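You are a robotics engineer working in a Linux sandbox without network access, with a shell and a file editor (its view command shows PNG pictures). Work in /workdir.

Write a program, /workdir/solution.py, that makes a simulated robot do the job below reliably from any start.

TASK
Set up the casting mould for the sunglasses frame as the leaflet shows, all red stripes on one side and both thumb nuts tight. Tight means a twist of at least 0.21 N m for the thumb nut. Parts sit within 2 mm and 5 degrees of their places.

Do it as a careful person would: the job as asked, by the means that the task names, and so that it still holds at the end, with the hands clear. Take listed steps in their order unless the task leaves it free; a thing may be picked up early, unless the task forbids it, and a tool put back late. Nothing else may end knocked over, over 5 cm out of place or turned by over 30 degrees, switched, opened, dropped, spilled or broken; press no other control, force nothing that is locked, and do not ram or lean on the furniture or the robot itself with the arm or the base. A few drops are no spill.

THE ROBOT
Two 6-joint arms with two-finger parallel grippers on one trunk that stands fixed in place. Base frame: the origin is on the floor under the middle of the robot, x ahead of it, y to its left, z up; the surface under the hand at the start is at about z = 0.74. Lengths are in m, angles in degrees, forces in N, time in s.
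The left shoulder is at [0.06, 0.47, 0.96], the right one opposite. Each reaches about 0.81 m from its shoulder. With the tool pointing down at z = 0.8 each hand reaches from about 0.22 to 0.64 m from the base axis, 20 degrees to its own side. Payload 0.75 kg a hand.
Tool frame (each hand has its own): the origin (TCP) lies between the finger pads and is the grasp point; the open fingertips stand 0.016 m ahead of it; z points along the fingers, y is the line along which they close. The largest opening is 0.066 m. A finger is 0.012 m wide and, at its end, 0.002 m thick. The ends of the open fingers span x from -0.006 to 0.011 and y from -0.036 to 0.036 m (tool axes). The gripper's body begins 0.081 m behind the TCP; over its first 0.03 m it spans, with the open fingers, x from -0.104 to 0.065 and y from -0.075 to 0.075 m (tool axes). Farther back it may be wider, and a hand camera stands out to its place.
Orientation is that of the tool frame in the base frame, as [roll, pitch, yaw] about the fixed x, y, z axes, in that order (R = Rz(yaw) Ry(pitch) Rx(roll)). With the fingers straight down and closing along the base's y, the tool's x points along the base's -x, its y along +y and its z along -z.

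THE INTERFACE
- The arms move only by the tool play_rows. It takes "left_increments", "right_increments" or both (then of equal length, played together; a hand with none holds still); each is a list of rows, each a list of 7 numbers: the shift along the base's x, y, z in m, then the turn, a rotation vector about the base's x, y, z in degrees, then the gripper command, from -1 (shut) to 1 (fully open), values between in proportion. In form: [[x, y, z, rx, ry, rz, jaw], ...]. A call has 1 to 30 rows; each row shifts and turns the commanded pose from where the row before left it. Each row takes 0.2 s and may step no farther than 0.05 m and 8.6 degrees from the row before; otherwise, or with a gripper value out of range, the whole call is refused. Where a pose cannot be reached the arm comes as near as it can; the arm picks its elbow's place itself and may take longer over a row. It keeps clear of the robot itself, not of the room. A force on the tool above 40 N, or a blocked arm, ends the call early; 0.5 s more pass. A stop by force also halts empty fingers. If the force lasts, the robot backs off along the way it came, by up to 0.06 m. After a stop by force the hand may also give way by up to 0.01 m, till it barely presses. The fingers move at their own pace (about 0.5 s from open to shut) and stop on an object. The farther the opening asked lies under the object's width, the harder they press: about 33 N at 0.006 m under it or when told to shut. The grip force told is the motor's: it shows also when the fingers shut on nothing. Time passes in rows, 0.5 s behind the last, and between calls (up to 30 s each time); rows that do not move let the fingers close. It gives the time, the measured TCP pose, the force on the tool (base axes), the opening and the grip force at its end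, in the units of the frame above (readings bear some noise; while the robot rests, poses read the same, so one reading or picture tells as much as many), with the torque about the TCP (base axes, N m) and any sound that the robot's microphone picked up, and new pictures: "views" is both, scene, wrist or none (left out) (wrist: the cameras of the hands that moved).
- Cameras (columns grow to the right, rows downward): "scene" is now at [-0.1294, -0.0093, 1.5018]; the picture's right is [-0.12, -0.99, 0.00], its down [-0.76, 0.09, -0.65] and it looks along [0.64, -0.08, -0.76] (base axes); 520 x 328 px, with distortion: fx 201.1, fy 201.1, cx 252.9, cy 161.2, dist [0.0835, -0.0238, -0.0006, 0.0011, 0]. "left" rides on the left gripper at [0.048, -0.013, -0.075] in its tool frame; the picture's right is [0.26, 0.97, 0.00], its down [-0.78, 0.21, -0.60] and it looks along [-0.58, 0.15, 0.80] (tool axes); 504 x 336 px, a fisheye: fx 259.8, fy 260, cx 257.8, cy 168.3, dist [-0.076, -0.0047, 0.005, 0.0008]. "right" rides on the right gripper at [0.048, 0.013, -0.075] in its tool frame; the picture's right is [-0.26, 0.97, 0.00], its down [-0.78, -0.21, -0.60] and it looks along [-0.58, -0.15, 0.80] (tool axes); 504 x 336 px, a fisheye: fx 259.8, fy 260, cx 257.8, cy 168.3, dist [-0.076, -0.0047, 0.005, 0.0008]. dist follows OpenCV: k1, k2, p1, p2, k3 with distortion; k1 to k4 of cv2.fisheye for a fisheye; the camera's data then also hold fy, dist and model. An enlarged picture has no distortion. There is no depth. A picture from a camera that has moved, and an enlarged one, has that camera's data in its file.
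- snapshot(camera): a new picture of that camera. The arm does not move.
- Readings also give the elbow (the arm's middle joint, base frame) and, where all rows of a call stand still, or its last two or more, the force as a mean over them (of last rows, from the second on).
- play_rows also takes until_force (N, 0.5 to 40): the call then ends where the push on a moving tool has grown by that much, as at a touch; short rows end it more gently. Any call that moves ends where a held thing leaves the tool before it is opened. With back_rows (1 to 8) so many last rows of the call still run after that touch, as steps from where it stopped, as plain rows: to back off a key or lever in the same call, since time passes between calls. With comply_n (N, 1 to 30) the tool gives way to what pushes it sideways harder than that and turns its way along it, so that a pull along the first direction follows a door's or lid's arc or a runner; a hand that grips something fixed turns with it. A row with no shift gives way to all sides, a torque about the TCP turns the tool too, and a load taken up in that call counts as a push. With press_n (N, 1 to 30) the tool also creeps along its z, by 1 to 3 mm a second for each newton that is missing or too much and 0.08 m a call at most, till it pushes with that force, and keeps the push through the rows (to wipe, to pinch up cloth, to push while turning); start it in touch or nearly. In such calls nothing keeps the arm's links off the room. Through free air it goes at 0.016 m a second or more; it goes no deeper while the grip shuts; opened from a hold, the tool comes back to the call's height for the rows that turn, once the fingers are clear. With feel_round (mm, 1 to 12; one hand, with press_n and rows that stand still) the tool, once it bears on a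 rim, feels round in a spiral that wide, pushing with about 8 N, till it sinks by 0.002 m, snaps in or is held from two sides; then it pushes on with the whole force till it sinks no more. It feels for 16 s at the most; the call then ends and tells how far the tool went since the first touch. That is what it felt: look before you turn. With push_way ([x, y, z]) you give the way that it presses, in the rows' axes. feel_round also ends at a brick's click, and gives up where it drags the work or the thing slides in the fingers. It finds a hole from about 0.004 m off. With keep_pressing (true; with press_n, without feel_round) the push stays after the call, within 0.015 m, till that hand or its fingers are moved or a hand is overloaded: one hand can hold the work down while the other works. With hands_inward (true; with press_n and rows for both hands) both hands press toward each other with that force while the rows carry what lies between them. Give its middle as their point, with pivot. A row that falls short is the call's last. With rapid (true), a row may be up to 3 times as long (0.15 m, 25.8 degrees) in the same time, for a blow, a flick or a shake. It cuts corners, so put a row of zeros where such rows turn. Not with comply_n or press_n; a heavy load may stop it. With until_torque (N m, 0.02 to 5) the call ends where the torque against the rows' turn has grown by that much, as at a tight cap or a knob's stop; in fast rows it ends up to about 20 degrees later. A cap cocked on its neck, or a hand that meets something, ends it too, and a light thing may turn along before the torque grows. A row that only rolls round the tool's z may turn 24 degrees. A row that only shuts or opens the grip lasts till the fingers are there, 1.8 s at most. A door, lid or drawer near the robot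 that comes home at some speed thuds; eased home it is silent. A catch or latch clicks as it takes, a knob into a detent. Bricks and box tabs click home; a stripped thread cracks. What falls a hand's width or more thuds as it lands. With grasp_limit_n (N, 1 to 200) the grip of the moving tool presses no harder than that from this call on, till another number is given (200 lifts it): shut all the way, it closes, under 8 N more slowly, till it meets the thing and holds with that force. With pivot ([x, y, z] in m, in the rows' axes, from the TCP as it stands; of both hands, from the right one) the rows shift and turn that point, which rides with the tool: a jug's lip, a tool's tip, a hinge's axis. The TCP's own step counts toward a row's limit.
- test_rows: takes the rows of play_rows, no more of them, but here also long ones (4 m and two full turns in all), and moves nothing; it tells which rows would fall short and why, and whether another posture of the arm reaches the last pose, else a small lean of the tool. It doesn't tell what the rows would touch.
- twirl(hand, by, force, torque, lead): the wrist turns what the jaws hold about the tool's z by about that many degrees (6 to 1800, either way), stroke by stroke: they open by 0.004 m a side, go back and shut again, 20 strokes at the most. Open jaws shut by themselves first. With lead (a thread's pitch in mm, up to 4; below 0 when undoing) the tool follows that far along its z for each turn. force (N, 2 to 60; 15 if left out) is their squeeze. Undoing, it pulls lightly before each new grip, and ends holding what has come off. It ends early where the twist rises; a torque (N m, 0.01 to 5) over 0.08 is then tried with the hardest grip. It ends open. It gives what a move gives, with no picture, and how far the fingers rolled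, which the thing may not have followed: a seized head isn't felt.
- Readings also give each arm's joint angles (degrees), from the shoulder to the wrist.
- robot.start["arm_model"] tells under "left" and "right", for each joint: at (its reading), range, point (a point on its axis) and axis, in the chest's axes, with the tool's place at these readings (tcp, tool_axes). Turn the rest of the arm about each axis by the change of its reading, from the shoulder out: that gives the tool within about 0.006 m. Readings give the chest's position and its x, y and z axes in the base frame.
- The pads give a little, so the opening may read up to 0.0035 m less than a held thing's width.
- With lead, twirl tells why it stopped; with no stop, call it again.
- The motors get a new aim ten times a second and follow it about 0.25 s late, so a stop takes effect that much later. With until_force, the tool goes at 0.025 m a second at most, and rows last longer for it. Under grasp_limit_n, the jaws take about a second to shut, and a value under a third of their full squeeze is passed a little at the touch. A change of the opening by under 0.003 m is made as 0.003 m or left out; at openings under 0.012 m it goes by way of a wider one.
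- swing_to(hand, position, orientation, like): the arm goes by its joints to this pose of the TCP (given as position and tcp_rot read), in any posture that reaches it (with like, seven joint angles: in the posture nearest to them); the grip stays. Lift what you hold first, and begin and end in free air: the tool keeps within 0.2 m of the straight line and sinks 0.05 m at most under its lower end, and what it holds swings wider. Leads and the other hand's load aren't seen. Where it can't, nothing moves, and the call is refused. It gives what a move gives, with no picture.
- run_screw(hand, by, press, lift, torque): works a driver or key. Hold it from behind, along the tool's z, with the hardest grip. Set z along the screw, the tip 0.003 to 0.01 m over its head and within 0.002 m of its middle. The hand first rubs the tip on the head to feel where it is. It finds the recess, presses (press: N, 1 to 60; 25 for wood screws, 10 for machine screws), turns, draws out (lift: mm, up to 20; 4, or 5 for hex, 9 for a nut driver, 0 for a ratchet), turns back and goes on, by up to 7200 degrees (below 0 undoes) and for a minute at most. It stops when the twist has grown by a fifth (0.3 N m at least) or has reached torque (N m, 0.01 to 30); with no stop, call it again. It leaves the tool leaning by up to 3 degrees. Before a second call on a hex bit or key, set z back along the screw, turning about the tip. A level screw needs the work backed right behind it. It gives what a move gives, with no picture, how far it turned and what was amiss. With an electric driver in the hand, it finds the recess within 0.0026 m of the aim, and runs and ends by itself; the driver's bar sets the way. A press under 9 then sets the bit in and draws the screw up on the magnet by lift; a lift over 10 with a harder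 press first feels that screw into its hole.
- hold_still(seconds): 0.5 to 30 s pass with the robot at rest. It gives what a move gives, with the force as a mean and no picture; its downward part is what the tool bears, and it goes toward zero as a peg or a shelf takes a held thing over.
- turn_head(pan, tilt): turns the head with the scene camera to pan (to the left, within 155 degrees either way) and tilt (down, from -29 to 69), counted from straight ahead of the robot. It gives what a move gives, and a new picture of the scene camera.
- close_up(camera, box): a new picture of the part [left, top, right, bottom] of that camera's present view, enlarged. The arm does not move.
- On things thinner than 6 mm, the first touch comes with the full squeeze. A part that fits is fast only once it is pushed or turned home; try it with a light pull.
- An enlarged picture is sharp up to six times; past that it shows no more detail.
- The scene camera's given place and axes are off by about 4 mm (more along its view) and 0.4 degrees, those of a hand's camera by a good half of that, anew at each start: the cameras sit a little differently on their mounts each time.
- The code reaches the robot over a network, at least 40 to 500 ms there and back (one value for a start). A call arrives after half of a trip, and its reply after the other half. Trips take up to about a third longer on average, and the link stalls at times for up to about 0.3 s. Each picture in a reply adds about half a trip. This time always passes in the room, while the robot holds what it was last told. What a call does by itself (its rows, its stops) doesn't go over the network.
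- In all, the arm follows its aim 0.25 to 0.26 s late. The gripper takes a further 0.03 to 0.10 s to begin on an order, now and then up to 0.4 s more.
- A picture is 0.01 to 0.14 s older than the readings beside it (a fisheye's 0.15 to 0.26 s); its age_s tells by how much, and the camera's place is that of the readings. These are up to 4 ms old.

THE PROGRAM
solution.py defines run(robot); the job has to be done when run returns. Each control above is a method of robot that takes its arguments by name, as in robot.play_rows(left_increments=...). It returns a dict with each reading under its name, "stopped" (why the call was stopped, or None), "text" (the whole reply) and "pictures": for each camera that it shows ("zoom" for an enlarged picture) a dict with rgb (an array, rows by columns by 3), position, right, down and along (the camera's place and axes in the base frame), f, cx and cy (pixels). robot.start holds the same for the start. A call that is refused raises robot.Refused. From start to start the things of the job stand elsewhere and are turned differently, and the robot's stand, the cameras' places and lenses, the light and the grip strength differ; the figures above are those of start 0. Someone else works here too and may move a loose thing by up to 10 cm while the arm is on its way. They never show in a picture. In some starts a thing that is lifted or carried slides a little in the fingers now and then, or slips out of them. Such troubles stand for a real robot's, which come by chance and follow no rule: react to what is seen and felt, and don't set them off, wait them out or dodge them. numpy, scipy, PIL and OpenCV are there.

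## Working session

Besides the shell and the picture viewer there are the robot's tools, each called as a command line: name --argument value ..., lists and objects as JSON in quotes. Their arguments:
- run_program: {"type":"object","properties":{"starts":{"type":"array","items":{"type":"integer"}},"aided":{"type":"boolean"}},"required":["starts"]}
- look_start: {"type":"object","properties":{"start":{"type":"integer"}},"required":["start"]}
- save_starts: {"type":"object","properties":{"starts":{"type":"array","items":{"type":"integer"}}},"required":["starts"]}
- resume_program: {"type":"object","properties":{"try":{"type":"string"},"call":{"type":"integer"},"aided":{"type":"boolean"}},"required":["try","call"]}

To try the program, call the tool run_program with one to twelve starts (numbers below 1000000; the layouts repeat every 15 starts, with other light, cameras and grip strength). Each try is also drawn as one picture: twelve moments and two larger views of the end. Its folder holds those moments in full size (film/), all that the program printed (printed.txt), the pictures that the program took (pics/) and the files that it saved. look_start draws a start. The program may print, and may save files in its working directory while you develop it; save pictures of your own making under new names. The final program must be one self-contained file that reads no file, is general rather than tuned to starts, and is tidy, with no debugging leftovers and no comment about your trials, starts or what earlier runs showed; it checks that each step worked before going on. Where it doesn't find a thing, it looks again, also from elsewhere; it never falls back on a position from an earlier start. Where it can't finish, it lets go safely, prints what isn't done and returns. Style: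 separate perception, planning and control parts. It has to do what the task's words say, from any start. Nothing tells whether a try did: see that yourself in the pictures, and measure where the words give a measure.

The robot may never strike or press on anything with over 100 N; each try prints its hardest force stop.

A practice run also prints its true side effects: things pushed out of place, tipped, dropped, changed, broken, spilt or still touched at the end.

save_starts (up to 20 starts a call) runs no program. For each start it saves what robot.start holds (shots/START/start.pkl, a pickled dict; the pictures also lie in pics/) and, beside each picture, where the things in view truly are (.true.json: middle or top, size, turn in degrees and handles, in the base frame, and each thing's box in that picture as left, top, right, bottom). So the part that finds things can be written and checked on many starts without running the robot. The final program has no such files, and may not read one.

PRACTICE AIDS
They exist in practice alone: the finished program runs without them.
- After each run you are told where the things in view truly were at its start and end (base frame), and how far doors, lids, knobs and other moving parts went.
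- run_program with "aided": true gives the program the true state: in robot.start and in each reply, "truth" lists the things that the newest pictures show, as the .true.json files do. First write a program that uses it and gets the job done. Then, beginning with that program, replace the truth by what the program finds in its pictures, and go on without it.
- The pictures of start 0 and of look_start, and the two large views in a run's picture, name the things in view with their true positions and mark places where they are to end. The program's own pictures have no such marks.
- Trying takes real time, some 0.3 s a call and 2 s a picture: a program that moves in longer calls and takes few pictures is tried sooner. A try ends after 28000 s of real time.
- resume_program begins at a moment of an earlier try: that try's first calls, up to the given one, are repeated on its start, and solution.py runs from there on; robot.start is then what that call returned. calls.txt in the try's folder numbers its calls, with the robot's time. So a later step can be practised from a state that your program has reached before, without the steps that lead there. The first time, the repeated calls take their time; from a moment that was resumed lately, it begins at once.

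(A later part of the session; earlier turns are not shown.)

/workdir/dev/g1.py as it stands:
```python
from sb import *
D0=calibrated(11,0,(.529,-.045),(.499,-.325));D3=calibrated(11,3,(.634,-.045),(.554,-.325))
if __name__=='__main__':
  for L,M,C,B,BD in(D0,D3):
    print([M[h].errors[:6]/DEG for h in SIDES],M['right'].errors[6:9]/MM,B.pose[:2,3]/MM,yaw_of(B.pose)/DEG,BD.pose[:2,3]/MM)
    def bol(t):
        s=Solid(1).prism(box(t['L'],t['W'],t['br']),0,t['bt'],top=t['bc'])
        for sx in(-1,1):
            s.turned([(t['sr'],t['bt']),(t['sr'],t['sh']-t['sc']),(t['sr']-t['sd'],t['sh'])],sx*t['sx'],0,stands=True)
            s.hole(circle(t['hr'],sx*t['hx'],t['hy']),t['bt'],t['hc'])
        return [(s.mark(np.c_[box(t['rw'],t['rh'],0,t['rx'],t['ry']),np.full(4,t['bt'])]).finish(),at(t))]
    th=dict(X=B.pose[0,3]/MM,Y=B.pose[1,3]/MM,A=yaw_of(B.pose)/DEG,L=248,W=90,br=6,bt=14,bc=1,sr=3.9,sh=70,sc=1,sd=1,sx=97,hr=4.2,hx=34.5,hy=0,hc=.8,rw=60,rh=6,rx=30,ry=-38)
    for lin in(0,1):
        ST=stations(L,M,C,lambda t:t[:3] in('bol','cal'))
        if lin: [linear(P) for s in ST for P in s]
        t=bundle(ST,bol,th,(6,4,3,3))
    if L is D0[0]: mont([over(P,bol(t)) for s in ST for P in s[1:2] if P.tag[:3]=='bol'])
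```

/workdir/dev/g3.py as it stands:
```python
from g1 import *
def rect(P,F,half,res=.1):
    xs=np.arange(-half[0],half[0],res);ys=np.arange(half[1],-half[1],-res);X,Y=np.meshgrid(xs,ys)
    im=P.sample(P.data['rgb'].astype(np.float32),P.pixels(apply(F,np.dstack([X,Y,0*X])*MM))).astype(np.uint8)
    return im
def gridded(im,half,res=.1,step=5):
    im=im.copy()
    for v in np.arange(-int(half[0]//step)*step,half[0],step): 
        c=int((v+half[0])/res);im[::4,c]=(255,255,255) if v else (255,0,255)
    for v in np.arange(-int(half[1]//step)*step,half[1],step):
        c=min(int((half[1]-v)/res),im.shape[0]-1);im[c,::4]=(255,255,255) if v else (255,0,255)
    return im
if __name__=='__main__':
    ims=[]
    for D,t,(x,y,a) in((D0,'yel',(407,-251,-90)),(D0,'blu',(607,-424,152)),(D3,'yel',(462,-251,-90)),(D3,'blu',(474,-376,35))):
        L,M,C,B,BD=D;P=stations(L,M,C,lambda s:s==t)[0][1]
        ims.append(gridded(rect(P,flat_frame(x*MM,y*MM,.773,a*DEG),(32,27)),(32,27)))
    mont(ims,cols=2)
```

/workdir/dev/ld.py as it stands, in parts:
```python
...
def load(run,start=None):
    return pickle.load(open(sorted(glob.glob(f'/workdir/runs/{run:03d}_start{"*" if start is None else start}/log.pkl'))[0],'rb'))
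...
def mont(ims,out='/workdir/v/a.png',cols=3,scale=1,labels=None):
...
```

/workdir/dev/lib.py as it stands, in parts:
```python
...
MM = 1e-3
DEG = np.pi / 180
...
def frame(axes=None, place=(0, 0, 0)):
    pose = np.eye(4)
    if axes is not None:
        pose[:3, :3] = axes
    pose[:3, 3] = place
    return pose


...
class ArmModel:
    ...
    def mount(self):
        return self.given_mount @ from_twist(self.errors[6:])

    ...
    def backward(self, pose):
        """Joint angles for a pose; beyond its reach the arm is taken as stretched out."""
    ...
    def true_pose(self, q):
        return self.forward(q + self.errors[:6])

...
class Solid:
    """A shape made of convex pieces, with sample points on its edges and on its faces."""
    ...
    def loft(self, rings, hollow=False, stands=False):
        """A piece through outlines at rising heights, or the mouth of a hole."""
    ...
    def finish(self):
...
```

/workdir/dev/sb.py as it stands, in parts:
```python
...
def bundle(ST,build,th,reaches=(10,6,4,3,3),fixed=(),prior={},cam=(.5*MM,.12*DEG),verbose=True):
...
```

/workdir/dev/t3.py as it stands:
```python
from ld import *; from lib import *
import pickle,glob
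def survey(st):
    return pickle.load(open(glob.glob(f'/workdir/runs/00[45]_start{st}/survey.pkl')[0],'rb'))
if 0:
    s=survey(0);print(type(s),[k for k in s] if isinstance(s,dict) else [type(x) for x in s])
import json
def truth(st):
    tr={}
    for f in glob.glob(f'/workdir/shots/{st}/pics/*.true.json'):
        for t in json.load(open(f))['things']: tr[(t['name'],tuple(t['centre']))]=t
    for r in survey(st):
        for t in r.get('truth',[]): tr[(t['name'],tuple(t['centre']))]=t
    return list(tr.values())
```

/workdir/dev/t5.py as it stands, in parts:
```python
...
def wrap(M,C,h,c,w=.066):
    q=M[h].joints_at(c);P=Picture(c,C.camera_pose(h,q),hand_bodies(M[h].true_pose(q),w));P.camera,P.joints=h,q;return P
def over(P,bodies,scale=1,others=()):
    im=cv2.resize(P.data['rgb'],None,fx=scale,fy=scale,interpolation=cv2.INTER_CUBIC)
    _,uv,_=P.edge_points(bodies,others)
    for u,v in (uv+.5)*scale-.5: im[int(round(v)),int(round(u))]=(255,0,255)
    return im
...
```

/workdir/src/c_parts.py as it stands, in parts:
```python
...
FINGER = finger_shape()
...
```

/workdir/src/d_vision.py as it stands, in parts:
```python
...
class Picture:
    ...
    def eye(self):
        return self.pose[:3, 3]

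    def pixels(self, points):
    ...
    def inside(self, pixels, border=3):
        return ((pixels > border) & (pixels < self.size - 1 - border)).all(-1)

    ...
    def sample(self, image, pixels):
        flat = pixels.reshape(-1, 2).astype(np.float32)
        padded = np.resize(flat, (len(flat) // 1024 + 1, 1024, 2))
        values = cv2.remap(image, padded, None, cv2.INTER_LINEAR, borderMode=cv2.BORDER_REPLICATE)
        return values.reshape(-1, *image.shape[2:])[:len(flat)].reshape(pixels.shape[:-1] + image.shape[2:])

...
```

View /workdir/v/a.png

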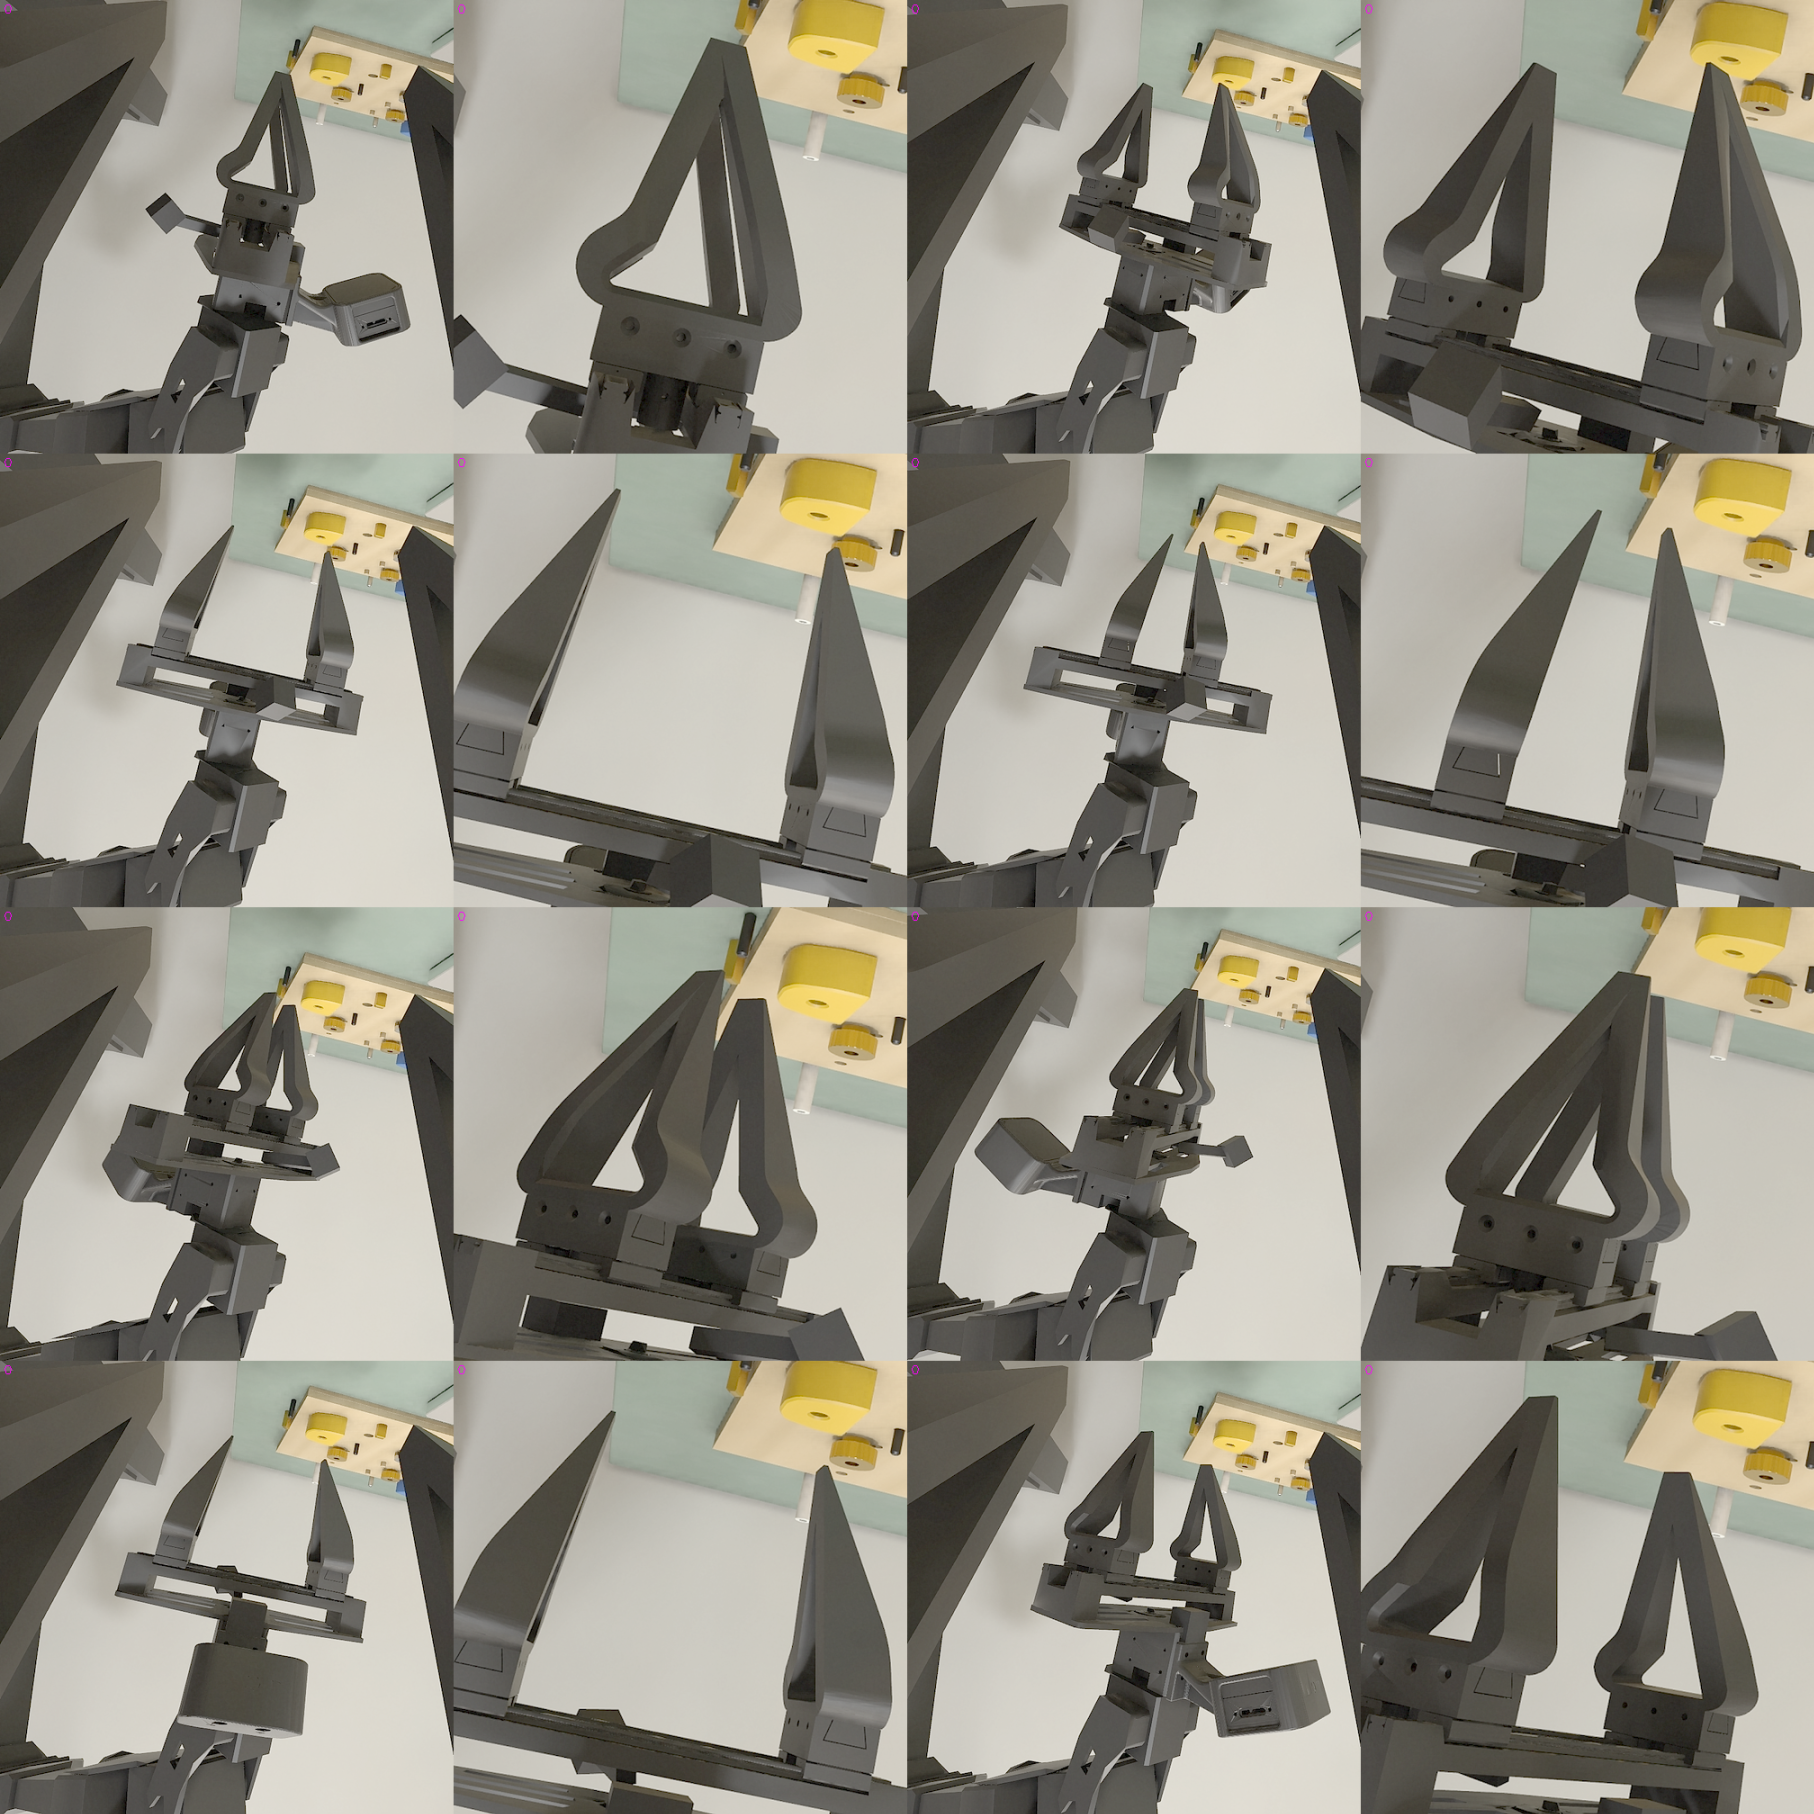

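View /workdir/v/b.png

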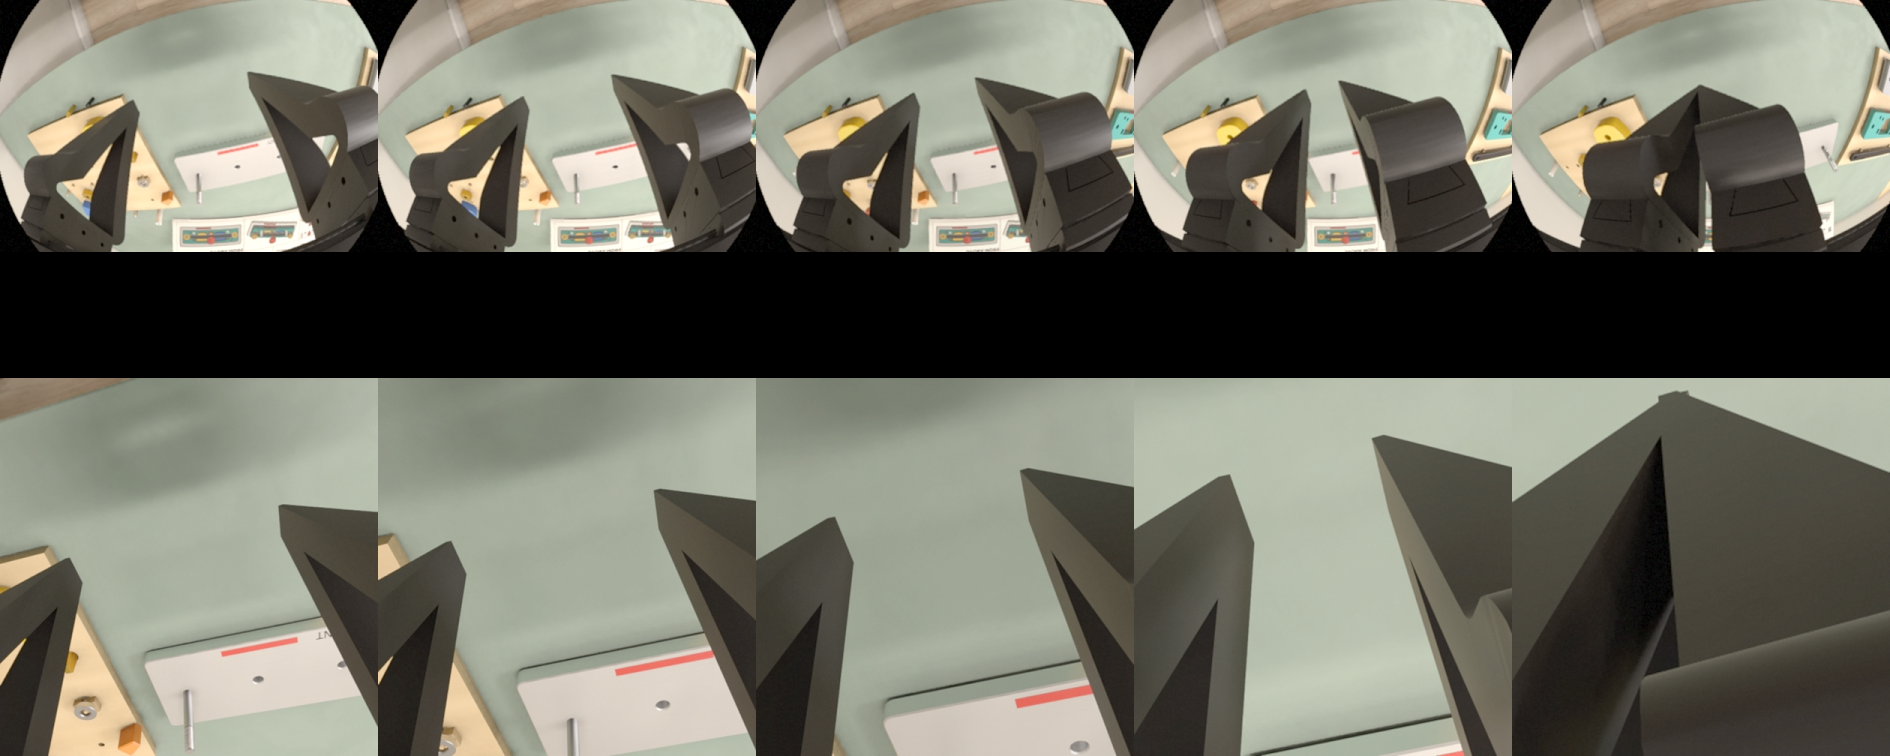

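```bash
cd /workdir/dev; cat > g8.py <<'E'
from g3 import *
import copy
def finger(t):
    def ring(x0,x1,y0,y1): return np.array([[x1,y1],[x0,y1],[x0,y0],[x1,y0]])
    s=Solid(.8).loft([(ring(t['a2'],t['b2'],t['i2'],t['o2']),t['z2']),(ring(t['a0'],t['b0'],t['i0'],t['o0']),t['z0'])])
    s.finish();keep=s.points[:,2]>-.036
    for k in('points','ways','face_a','face_b','sharp'): setattr(s,k,getattr(s,k)[np.arange(len(keep))>=0])
    s.points=s.points.copy();s.points[~keep]=[0,0,-5]
    return [(s,np.eye(4))]
def data(D):
    L,M,C,B,BD=D;ST=[];q=None;w=.066
    for e in L[1:]:
        r=e['r']
        if 'right_position' in r:
            q=M['right'].backward(frame(Rotation.from_euler('xyz',r['right_tcp_rot'],degrees=True).as_matrix(),r['right_position']));w=r['right_width']
        if e['name'] in('snapshot','close_up') and e['tag'] in('grip','jaw'):
            h=e['kw']['camera'];P=wrap(M,C,h,list(r['pictures'].values())[0])
            tool=M['right'].true_pose(q if h=='left' else P.joints)
            if e['name']=='snapshot': ST.append([])
            for sd in(1,-1):
                Q=copy.copy(P);F=tool@frame(np.diag([1,sd,1]),(0,sd*w/2,0));Q.pose=np.linalg.inv(F)@P.pose
                Q.blockers=[(FINGER,np.linalg.inv(F)@tool@frame(np.diag([1,-sd,1]),(0,-sd*w/2,0)))];Q.w=w;Q.tag=e['tag'];ST[-1].append(Q)
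    return ST
if __name__=='__main__':
  for D in(D0,D3):
    ST=data(D);print([round(s[0].w*1e3,1) for s in ST])
    th=dict(z0=16,a0=-6,b0=6,i0=0,o0=2,z2=-45,a2=-20,b2=24,i2=4,o2=22)
    t=bundle(ST[5:],finger,th,(20,14,10,6,4,3,3),fixed=['z2'],prior={k:4 for k in th},cam=(1*MM,.3*DEG))
    t=bundle(ST,finger,t,(14,10,6,4,3,3),fixed=['z2'],prior={k:4 for k in th},cam=(1*MM,.3*DEG))
    if D is D0: mont([(255*(over(ST[i][j],finger(t))/255.)**.6).astype(np.uint8) for i,j in((0,0),(0,2),(2,3),(3,2),(5,4),(7,4),(8,5),(8,6))],cols=4,scale=.9)
E
time python3 g8.py
```

```text
[66.0, 50.0, 34.0, 18.0, 0.0, 65.6, 65.6, 65.6, 20.1, 20.1, 20.1, 65.6, 65.6]
z0=12.96(0.5) a0=-1.84(0.4) b0=8.13(0.4) i0=-0.13 o0=1.40 a2=-23.61(0.5) b2=19.40(0.4) i2=6.01 o2=27.35(0.2) | inl 0.76 rms 0.46 cam 0.97mm
z0=14.28(0.4) a0=-1.14(0.3) b0=8.86(0.3) i0=-0.15 o0=1.39 a2=-23.36(0.4) b2=20.39(0.3) i2=6.09 o2=27.84(0.2) | inl 0.74 rms 0.46 cam 0.84mm
[66.1, 50.0, 34.0, 18.0, 0.0, 66.1, 66.1, 66.1, 20.3, 20.3, 20.3, 66.1, 66.1]
z0=14.99(0.6) a0=-1.13(0.5) b0=8.80(0.5) i0=0.03 o0=1.41 a2=-23.52(0.5) b2=20.39(0.4) i2=6.33 o2=28.48(0.2) | inl 0.68 rms 0.52 cam 1.21mm
z0=15.84(0.4) a0=-0.86(0.4) b0=9.21(0.3) i0=-0.06 o0=1.36 a2=-23.51(0.4) b2=20.98(0.3) i2=6.32 o2=28.73(0.2) | inl 0.67 rms 0.51 cam 0.67mm
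real	0m4.312s
user	0m6.849s
sys	0m0.434s
```

View /workdir/v/a.png

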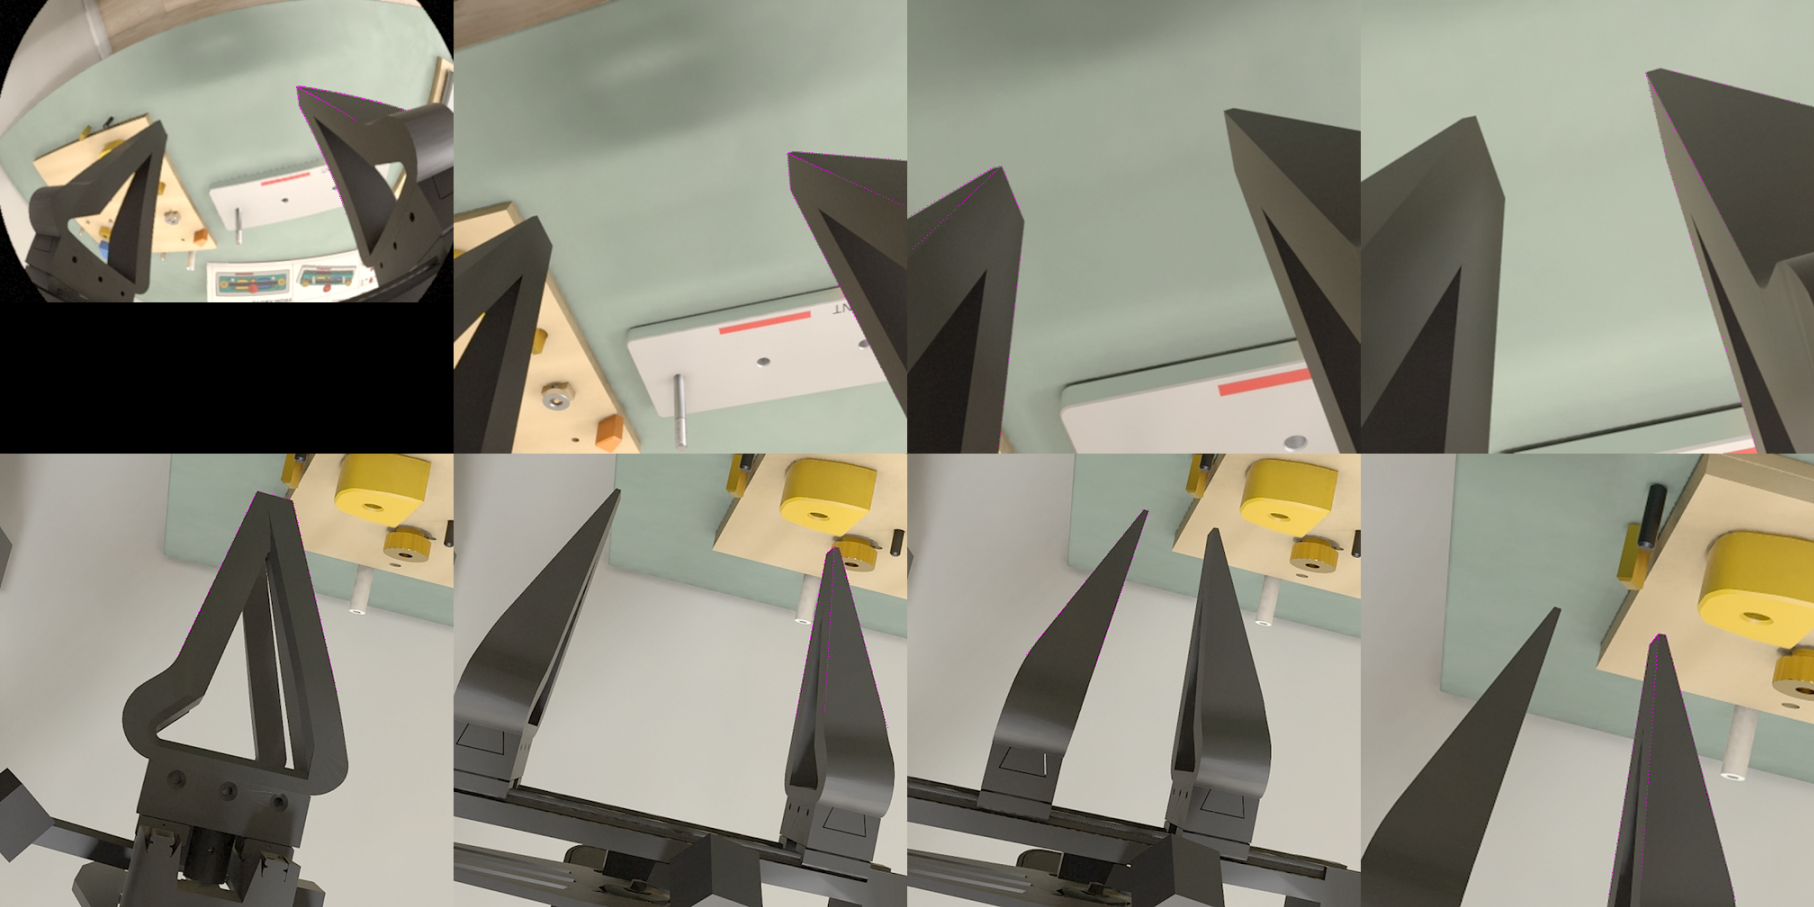

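```bash
cd /workdir
df -h /workdir | tail -1; du -sh runs; nproc; cd dev; cat > g9.py <<'E'
from t3 import *
for st in range(15):
    T=truth(st);T=list({(t['name'],round(t['centre'][0]/.004),round(t['centre'][1]/.004)):t for t in T}.values())
    print(st,len(T),'; '.join('%s(%d,%d,%d)%s'%(t['name'].split()[0][:4],*(np.array(t['centre'])*1000).round(),' T%d y%d'%(t['tilt'],t['yaw']) if t.get('tilt',0)>1 else (' y%d'%t['yaw'] if 'cavity' in t['name'] else '')) for t in T if t.get('tilt',0)>1 or 'plate' in t['name'] or 'bar' in t['name'] or t['centre'][0]>.66 or t['centre'][0]<.33))
E
python3 g9.py
```

```text
/dev/vda        252G  2.1G   80G   3% /
706M	runs
2
0 19 cavi(435,284,766) y-105; cove(529,258,765); clam(606,237,763)
1 18 cavi(354,198,766) y-97; cove(450,187,765); clam(530,178,763); hing(435,-231,745) T90 y38; core(478,-506,751) T48 y45; core(378,-506,752) T45 y75
2 19 cavi(392,245,766) y-82; cove(488,258,765); clam(567,270,763); vent(597,-454,746) T90 y-96
3 18 cavi(506,233,766) y-91; cove(603,232,765); clam(683,231,763); vent(696,-193,762); core(713,-242,754)
4 18 cavi(385,230,766) y-79; cove(481,248,765); clam(559,262,763); blue(328,-384,763); yell(328,-248,763); guid(319,-308,751); vent(597,-338,746) T90 y-90
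5 19 cavi(424,258,766) y-100; cove(519,242,765); clam(598,228,763); blue(364,-425,760) T22 y65; nose(499,-481,747) T90 y152; thum(634,-388,752) T51 y-115
6 19 cavi(369,177,766) y-66; cove(457,217,765); clam(530,249,763); vent(508,-230,754) T59 y-162; hing(315,-353,751); core(326,-506,751) T48 y135; pour(605,-349,752) T70 y95; thum(584,-476,752) T49 y109
7 16 cavi(446,260,766) y-81; cove(542,274,765); clam(621,286,763); blue(500,-463,758) T27 y180; nose(649,-252,747) T90 y-77; vent(647,-402,746) T90 y-84
8 17 cavi(445,233,766) y-90; cove(542,234,765); clam(622,234,763); nose(655,-257,747) T90 y-59; vent(634,-179,746) T90 y-29; core(556,-457,751) T49 y-173; pour(501,-480,752) T70 y-113
9 19 cavi(434,229,766) y-66; cove(522,269,765); clam(595,301,763); nose(389,-471,747) T90 y150; vent(573,-184,746) T90 y129; vent(527,-473,746) T90 y179; thum(633,-377,752) T52 y-134
10 16 cavi(362,192,766) y-69; cove(453,226,765); clam(528,254,763)
11 17 cavi(482,224,766) y-106; cove(575,197,765); clam(651,174,763); nose(467,-521,750) T90 y-5; vent(480,-226,746) T90 y3; pour(683,-384,762)
12 22 cavi(504,232,766) y-101; cove(599,212,765); clam(678,197,763); nose(501,-228,750) T90 y140; vent(681,-499,762); pour(557,-524,752) T70 y-6; thum(413,-389,750) T29 y91; bols(579,-95,775); hing(637,-235,745) T90 y115
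13 18 cavi(425,246,766) y-93; cove(522,241,765); clam(602,237,763); nose(456,-174,750) T90 y-169; vent(527,-477,746) T90 y-4
14 16 cavi(387,249,766) y-79; cove(482,268,765); clam(561,284,763); hing(329,-190,751); guid(275,-69,751); vent(458,-473,746) T90 y1
```

```bash
cd /workdir/dev; cat > g10.py <<'E'
from t3 import *
s=survey(6);print([(k,p['rgb'].shape) for r in s for k,p in r.get('pictures',{}).items()])
ims=[]
for st in(1,5,6,8,9,12):
    z=[p['rgb'] for r in survey(st) for k,p in r.get('pictures',{}).items() if k=='zoom'];ims.append(z[0])
    ims.append([p['rgb'] for r in survey(st) for k,p in r.get('pictures',{}).items() if k=='right'][-1])
mont(ims,cols=4,scale=.95)
E
python3 g10.py; cat ../shots/12/pics/000_scene.true.json | python3 -c "
import json,sys
for t in json.load(sys.stdin)['things']: print(t) if 'bols' in t['name'] or 'nose' in t['name'] else 0"; python3 -c "
from t3 import *
print([t for t in truth(12) if 'bols' in t['name']][:1])"
```

```text
[('scene', (328, 520, 3)), ('zoom', (327, 520, 3)), ('zoom', (327, 520, 3)), ('zoom', (327, 520, 3))]
{'name': 'nose core', 'centre': [0.501, -0.228, 0.75], 'size': [0.017, 0.02, 0.022], 'yaw': 140.0, 'tilt': 90, 'foot_top_z': [0.74, 0.76], 'box': [311, 125, 318, 132]}
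{'name': 'bolster plate', 'centre': [0.579, -0.095, 0.775], 'size': [0.248, 0.09, 0.07], 'yaw': -90.0, 'tilt': 0, 'foot_top_z': [0.74, 0.81], 'box': [251, 103, 312, 124]}
[{'name': 'bolster plate', 'centre': [0.579, -0.095, 0.775], 'size': [0.248, 0.09, 0.07], 'yaw': -90.0, 'tilt': 0, 'foot_top_z': [0.74, 0.81], 'box': [82, 168, 236, 242]}]Traceback (most recent call last):
  File "/workdir/dev/g10.py", line 6, in <module>
    ims.append([p['rgb'] for r in survey(st) for k,p in r.get('pictures',{}).items() if k=='right'][-1])
               ~~~~~~~~~~~~~~~~~~~~~~~~~~~~~~~~~~~~~~~~~~~~~~~~~~~~~~~~~~~~~~~~~~~~~~~~~~~~~~~~~~~~^^^^
IndexError: list index out of range
```

View /workdir/v/a.png

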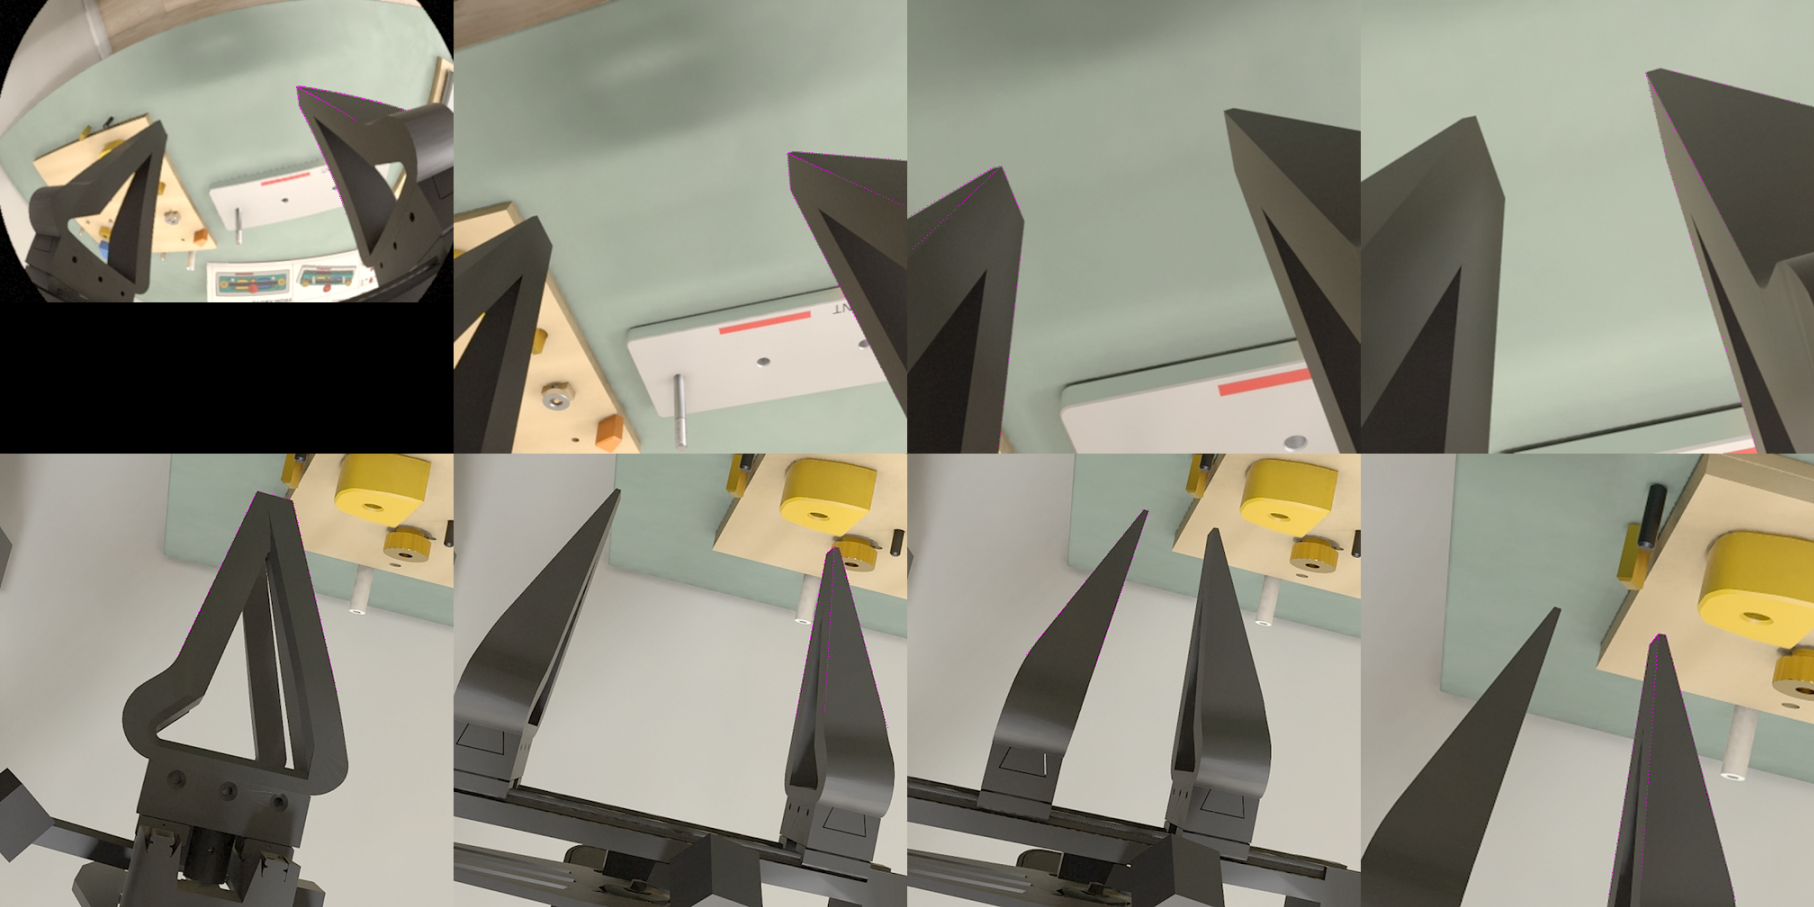

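```bash
cd /workdir/dev; cat > g10.py <<'E'
from t3 import *
ims=[]
for st in(1,5,6,8,9,12):
    z=[p['rgb'] for r in survey(st) for k,p in r.get('pictures',{}).items() if k=='zoom'];ims.append(z[-1])
mont(ims,cols=3,scale=1.2,labels=[1,5,6,8,9,12])
E
python3 g10.py
```

```text
(no output)
```

View /workdir/v/a.png

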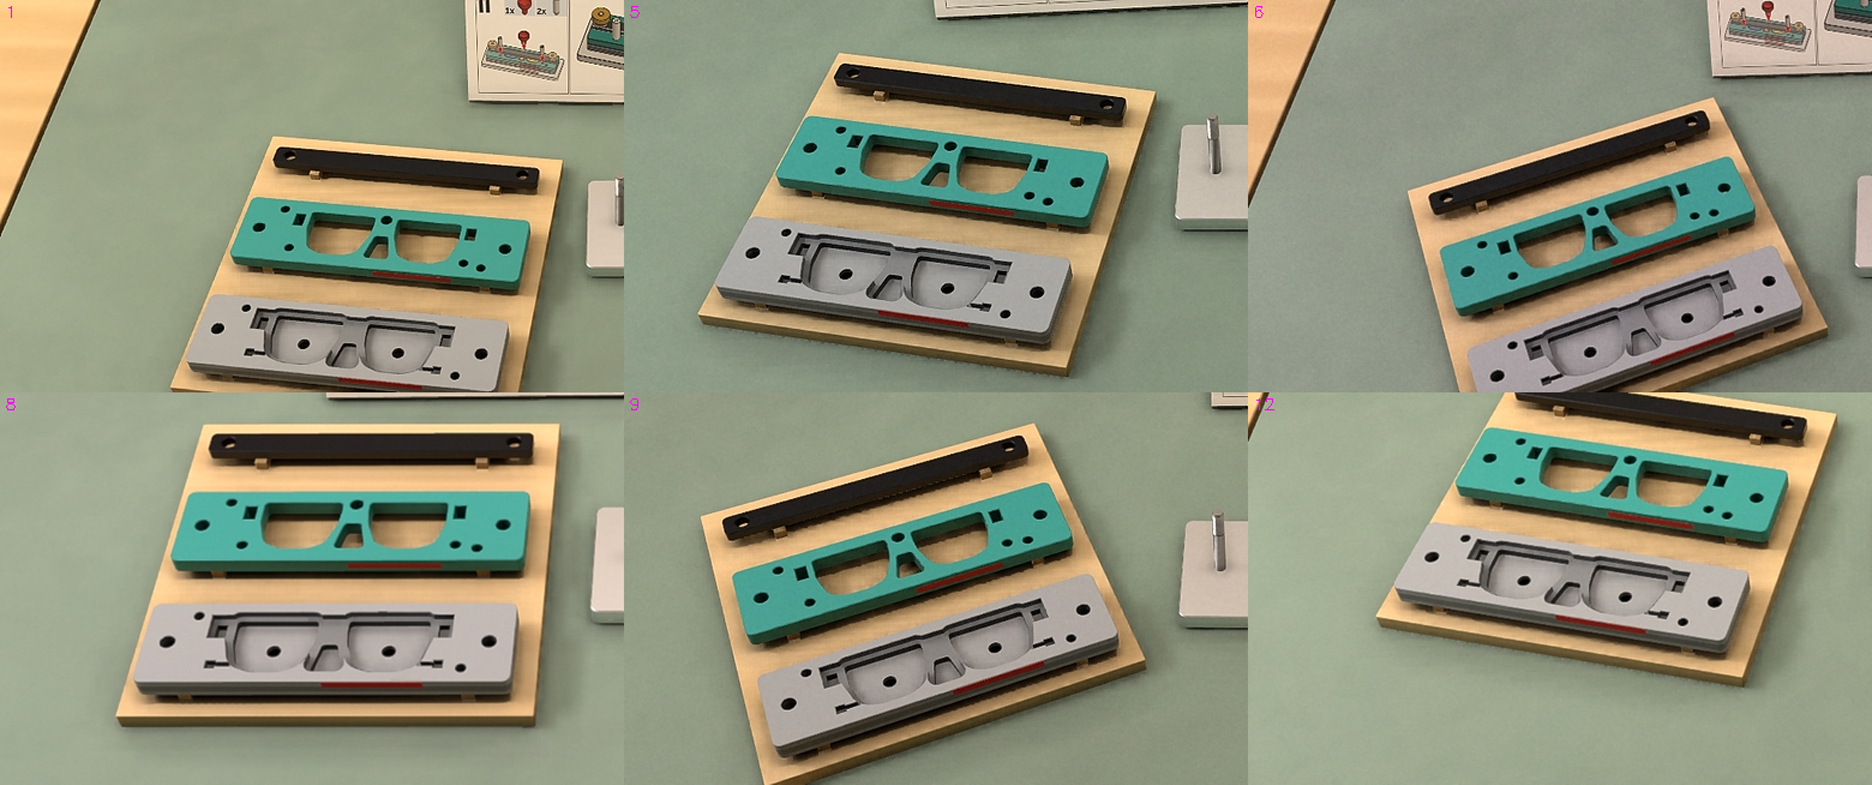

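```bash
cd /workdir/dev; sed -i 's/z\[-1\]/z[0]/' g10.py; python3 g10.py
```

```text
(no output)
```

View /workdir/v/a.png

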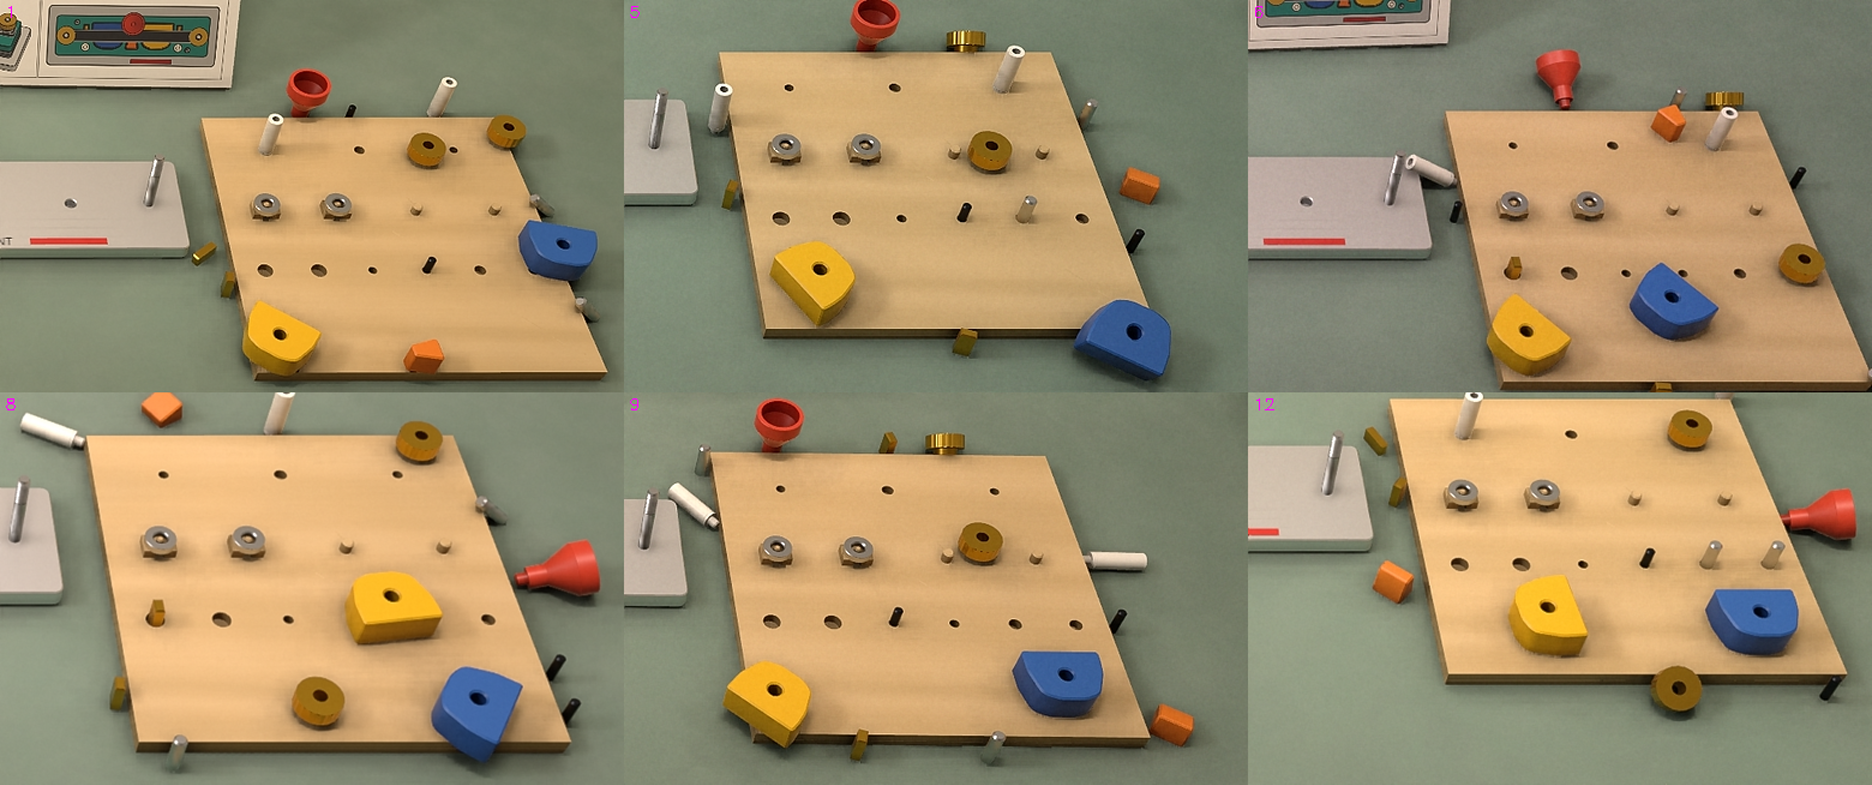

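```bash
cd /workdir/dev; cat > g11.py <<'E'
from g8 import *
ST=data(D0)[5:]
# silhouette carving in the tool frame
g=np.mgrid[-130:90:2.,-90:90:2.,-230:20:2.].transpose(1,2,3,0)
occ=np.ones(g.shape[:3],bool);cnt=np.zeros(g.shape[:3],int)
for s in ST:
    P=copy.copy(s[2]);F=frame(None,(0,s[0].w/2,0));P.pose=F@P.pose
    W=copy.copy(s[0]);W.pose=F@W.pose
    uv=P.pixels(g*MM);ins=P.inside(uv);val=P.sample(P.rgb.mean(2),uv[::1].reshape(-1,2)).reshape(ins.shape) if 0 else P.rgb.mean(2)[uv[...,1].clip(0,503).astype(int),uv[...,0].clip(0,503).astype(int)]
    thr=.62*np.median(P.rgb.mean(2)[150:250,100:160])
    occ&=~(ins&(val>thr)&((g[...,2]<-62)|(s[0].w>.06)));cnt+=ins
occ&=cnt>=5
ims=[]
for ax in(1,0):
    im=(occ.sum(ax).T[::-1]*6).clip(0,200)+50*occ.any(ax).T[::-1];im=cv2.resize(np.dstack([im]*3).astype(np.uint8),None,fx=6,fy=6,interpolation=0)
    x0=-130 if ax==1 else -90
    for v in range(-120,90,20):
        c=(v-x0)*3+3
        if 0<=c<im.shape[1]: im[::3,c]=(255,80,80);cv2.putText(im,str(v),(c-12,12),0,.4,(0,255,0))
    for v in range(-220,20,20):
        c=(18-v)*3+3;im[c,::3]=(255,80,80);cv2.putText(im,str(v),(2,c),0,.4,(0,255,0))
    ims.append(im)
mont(ims,cols=2)
E
python3 g11.py
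```

```text
(no output)
```

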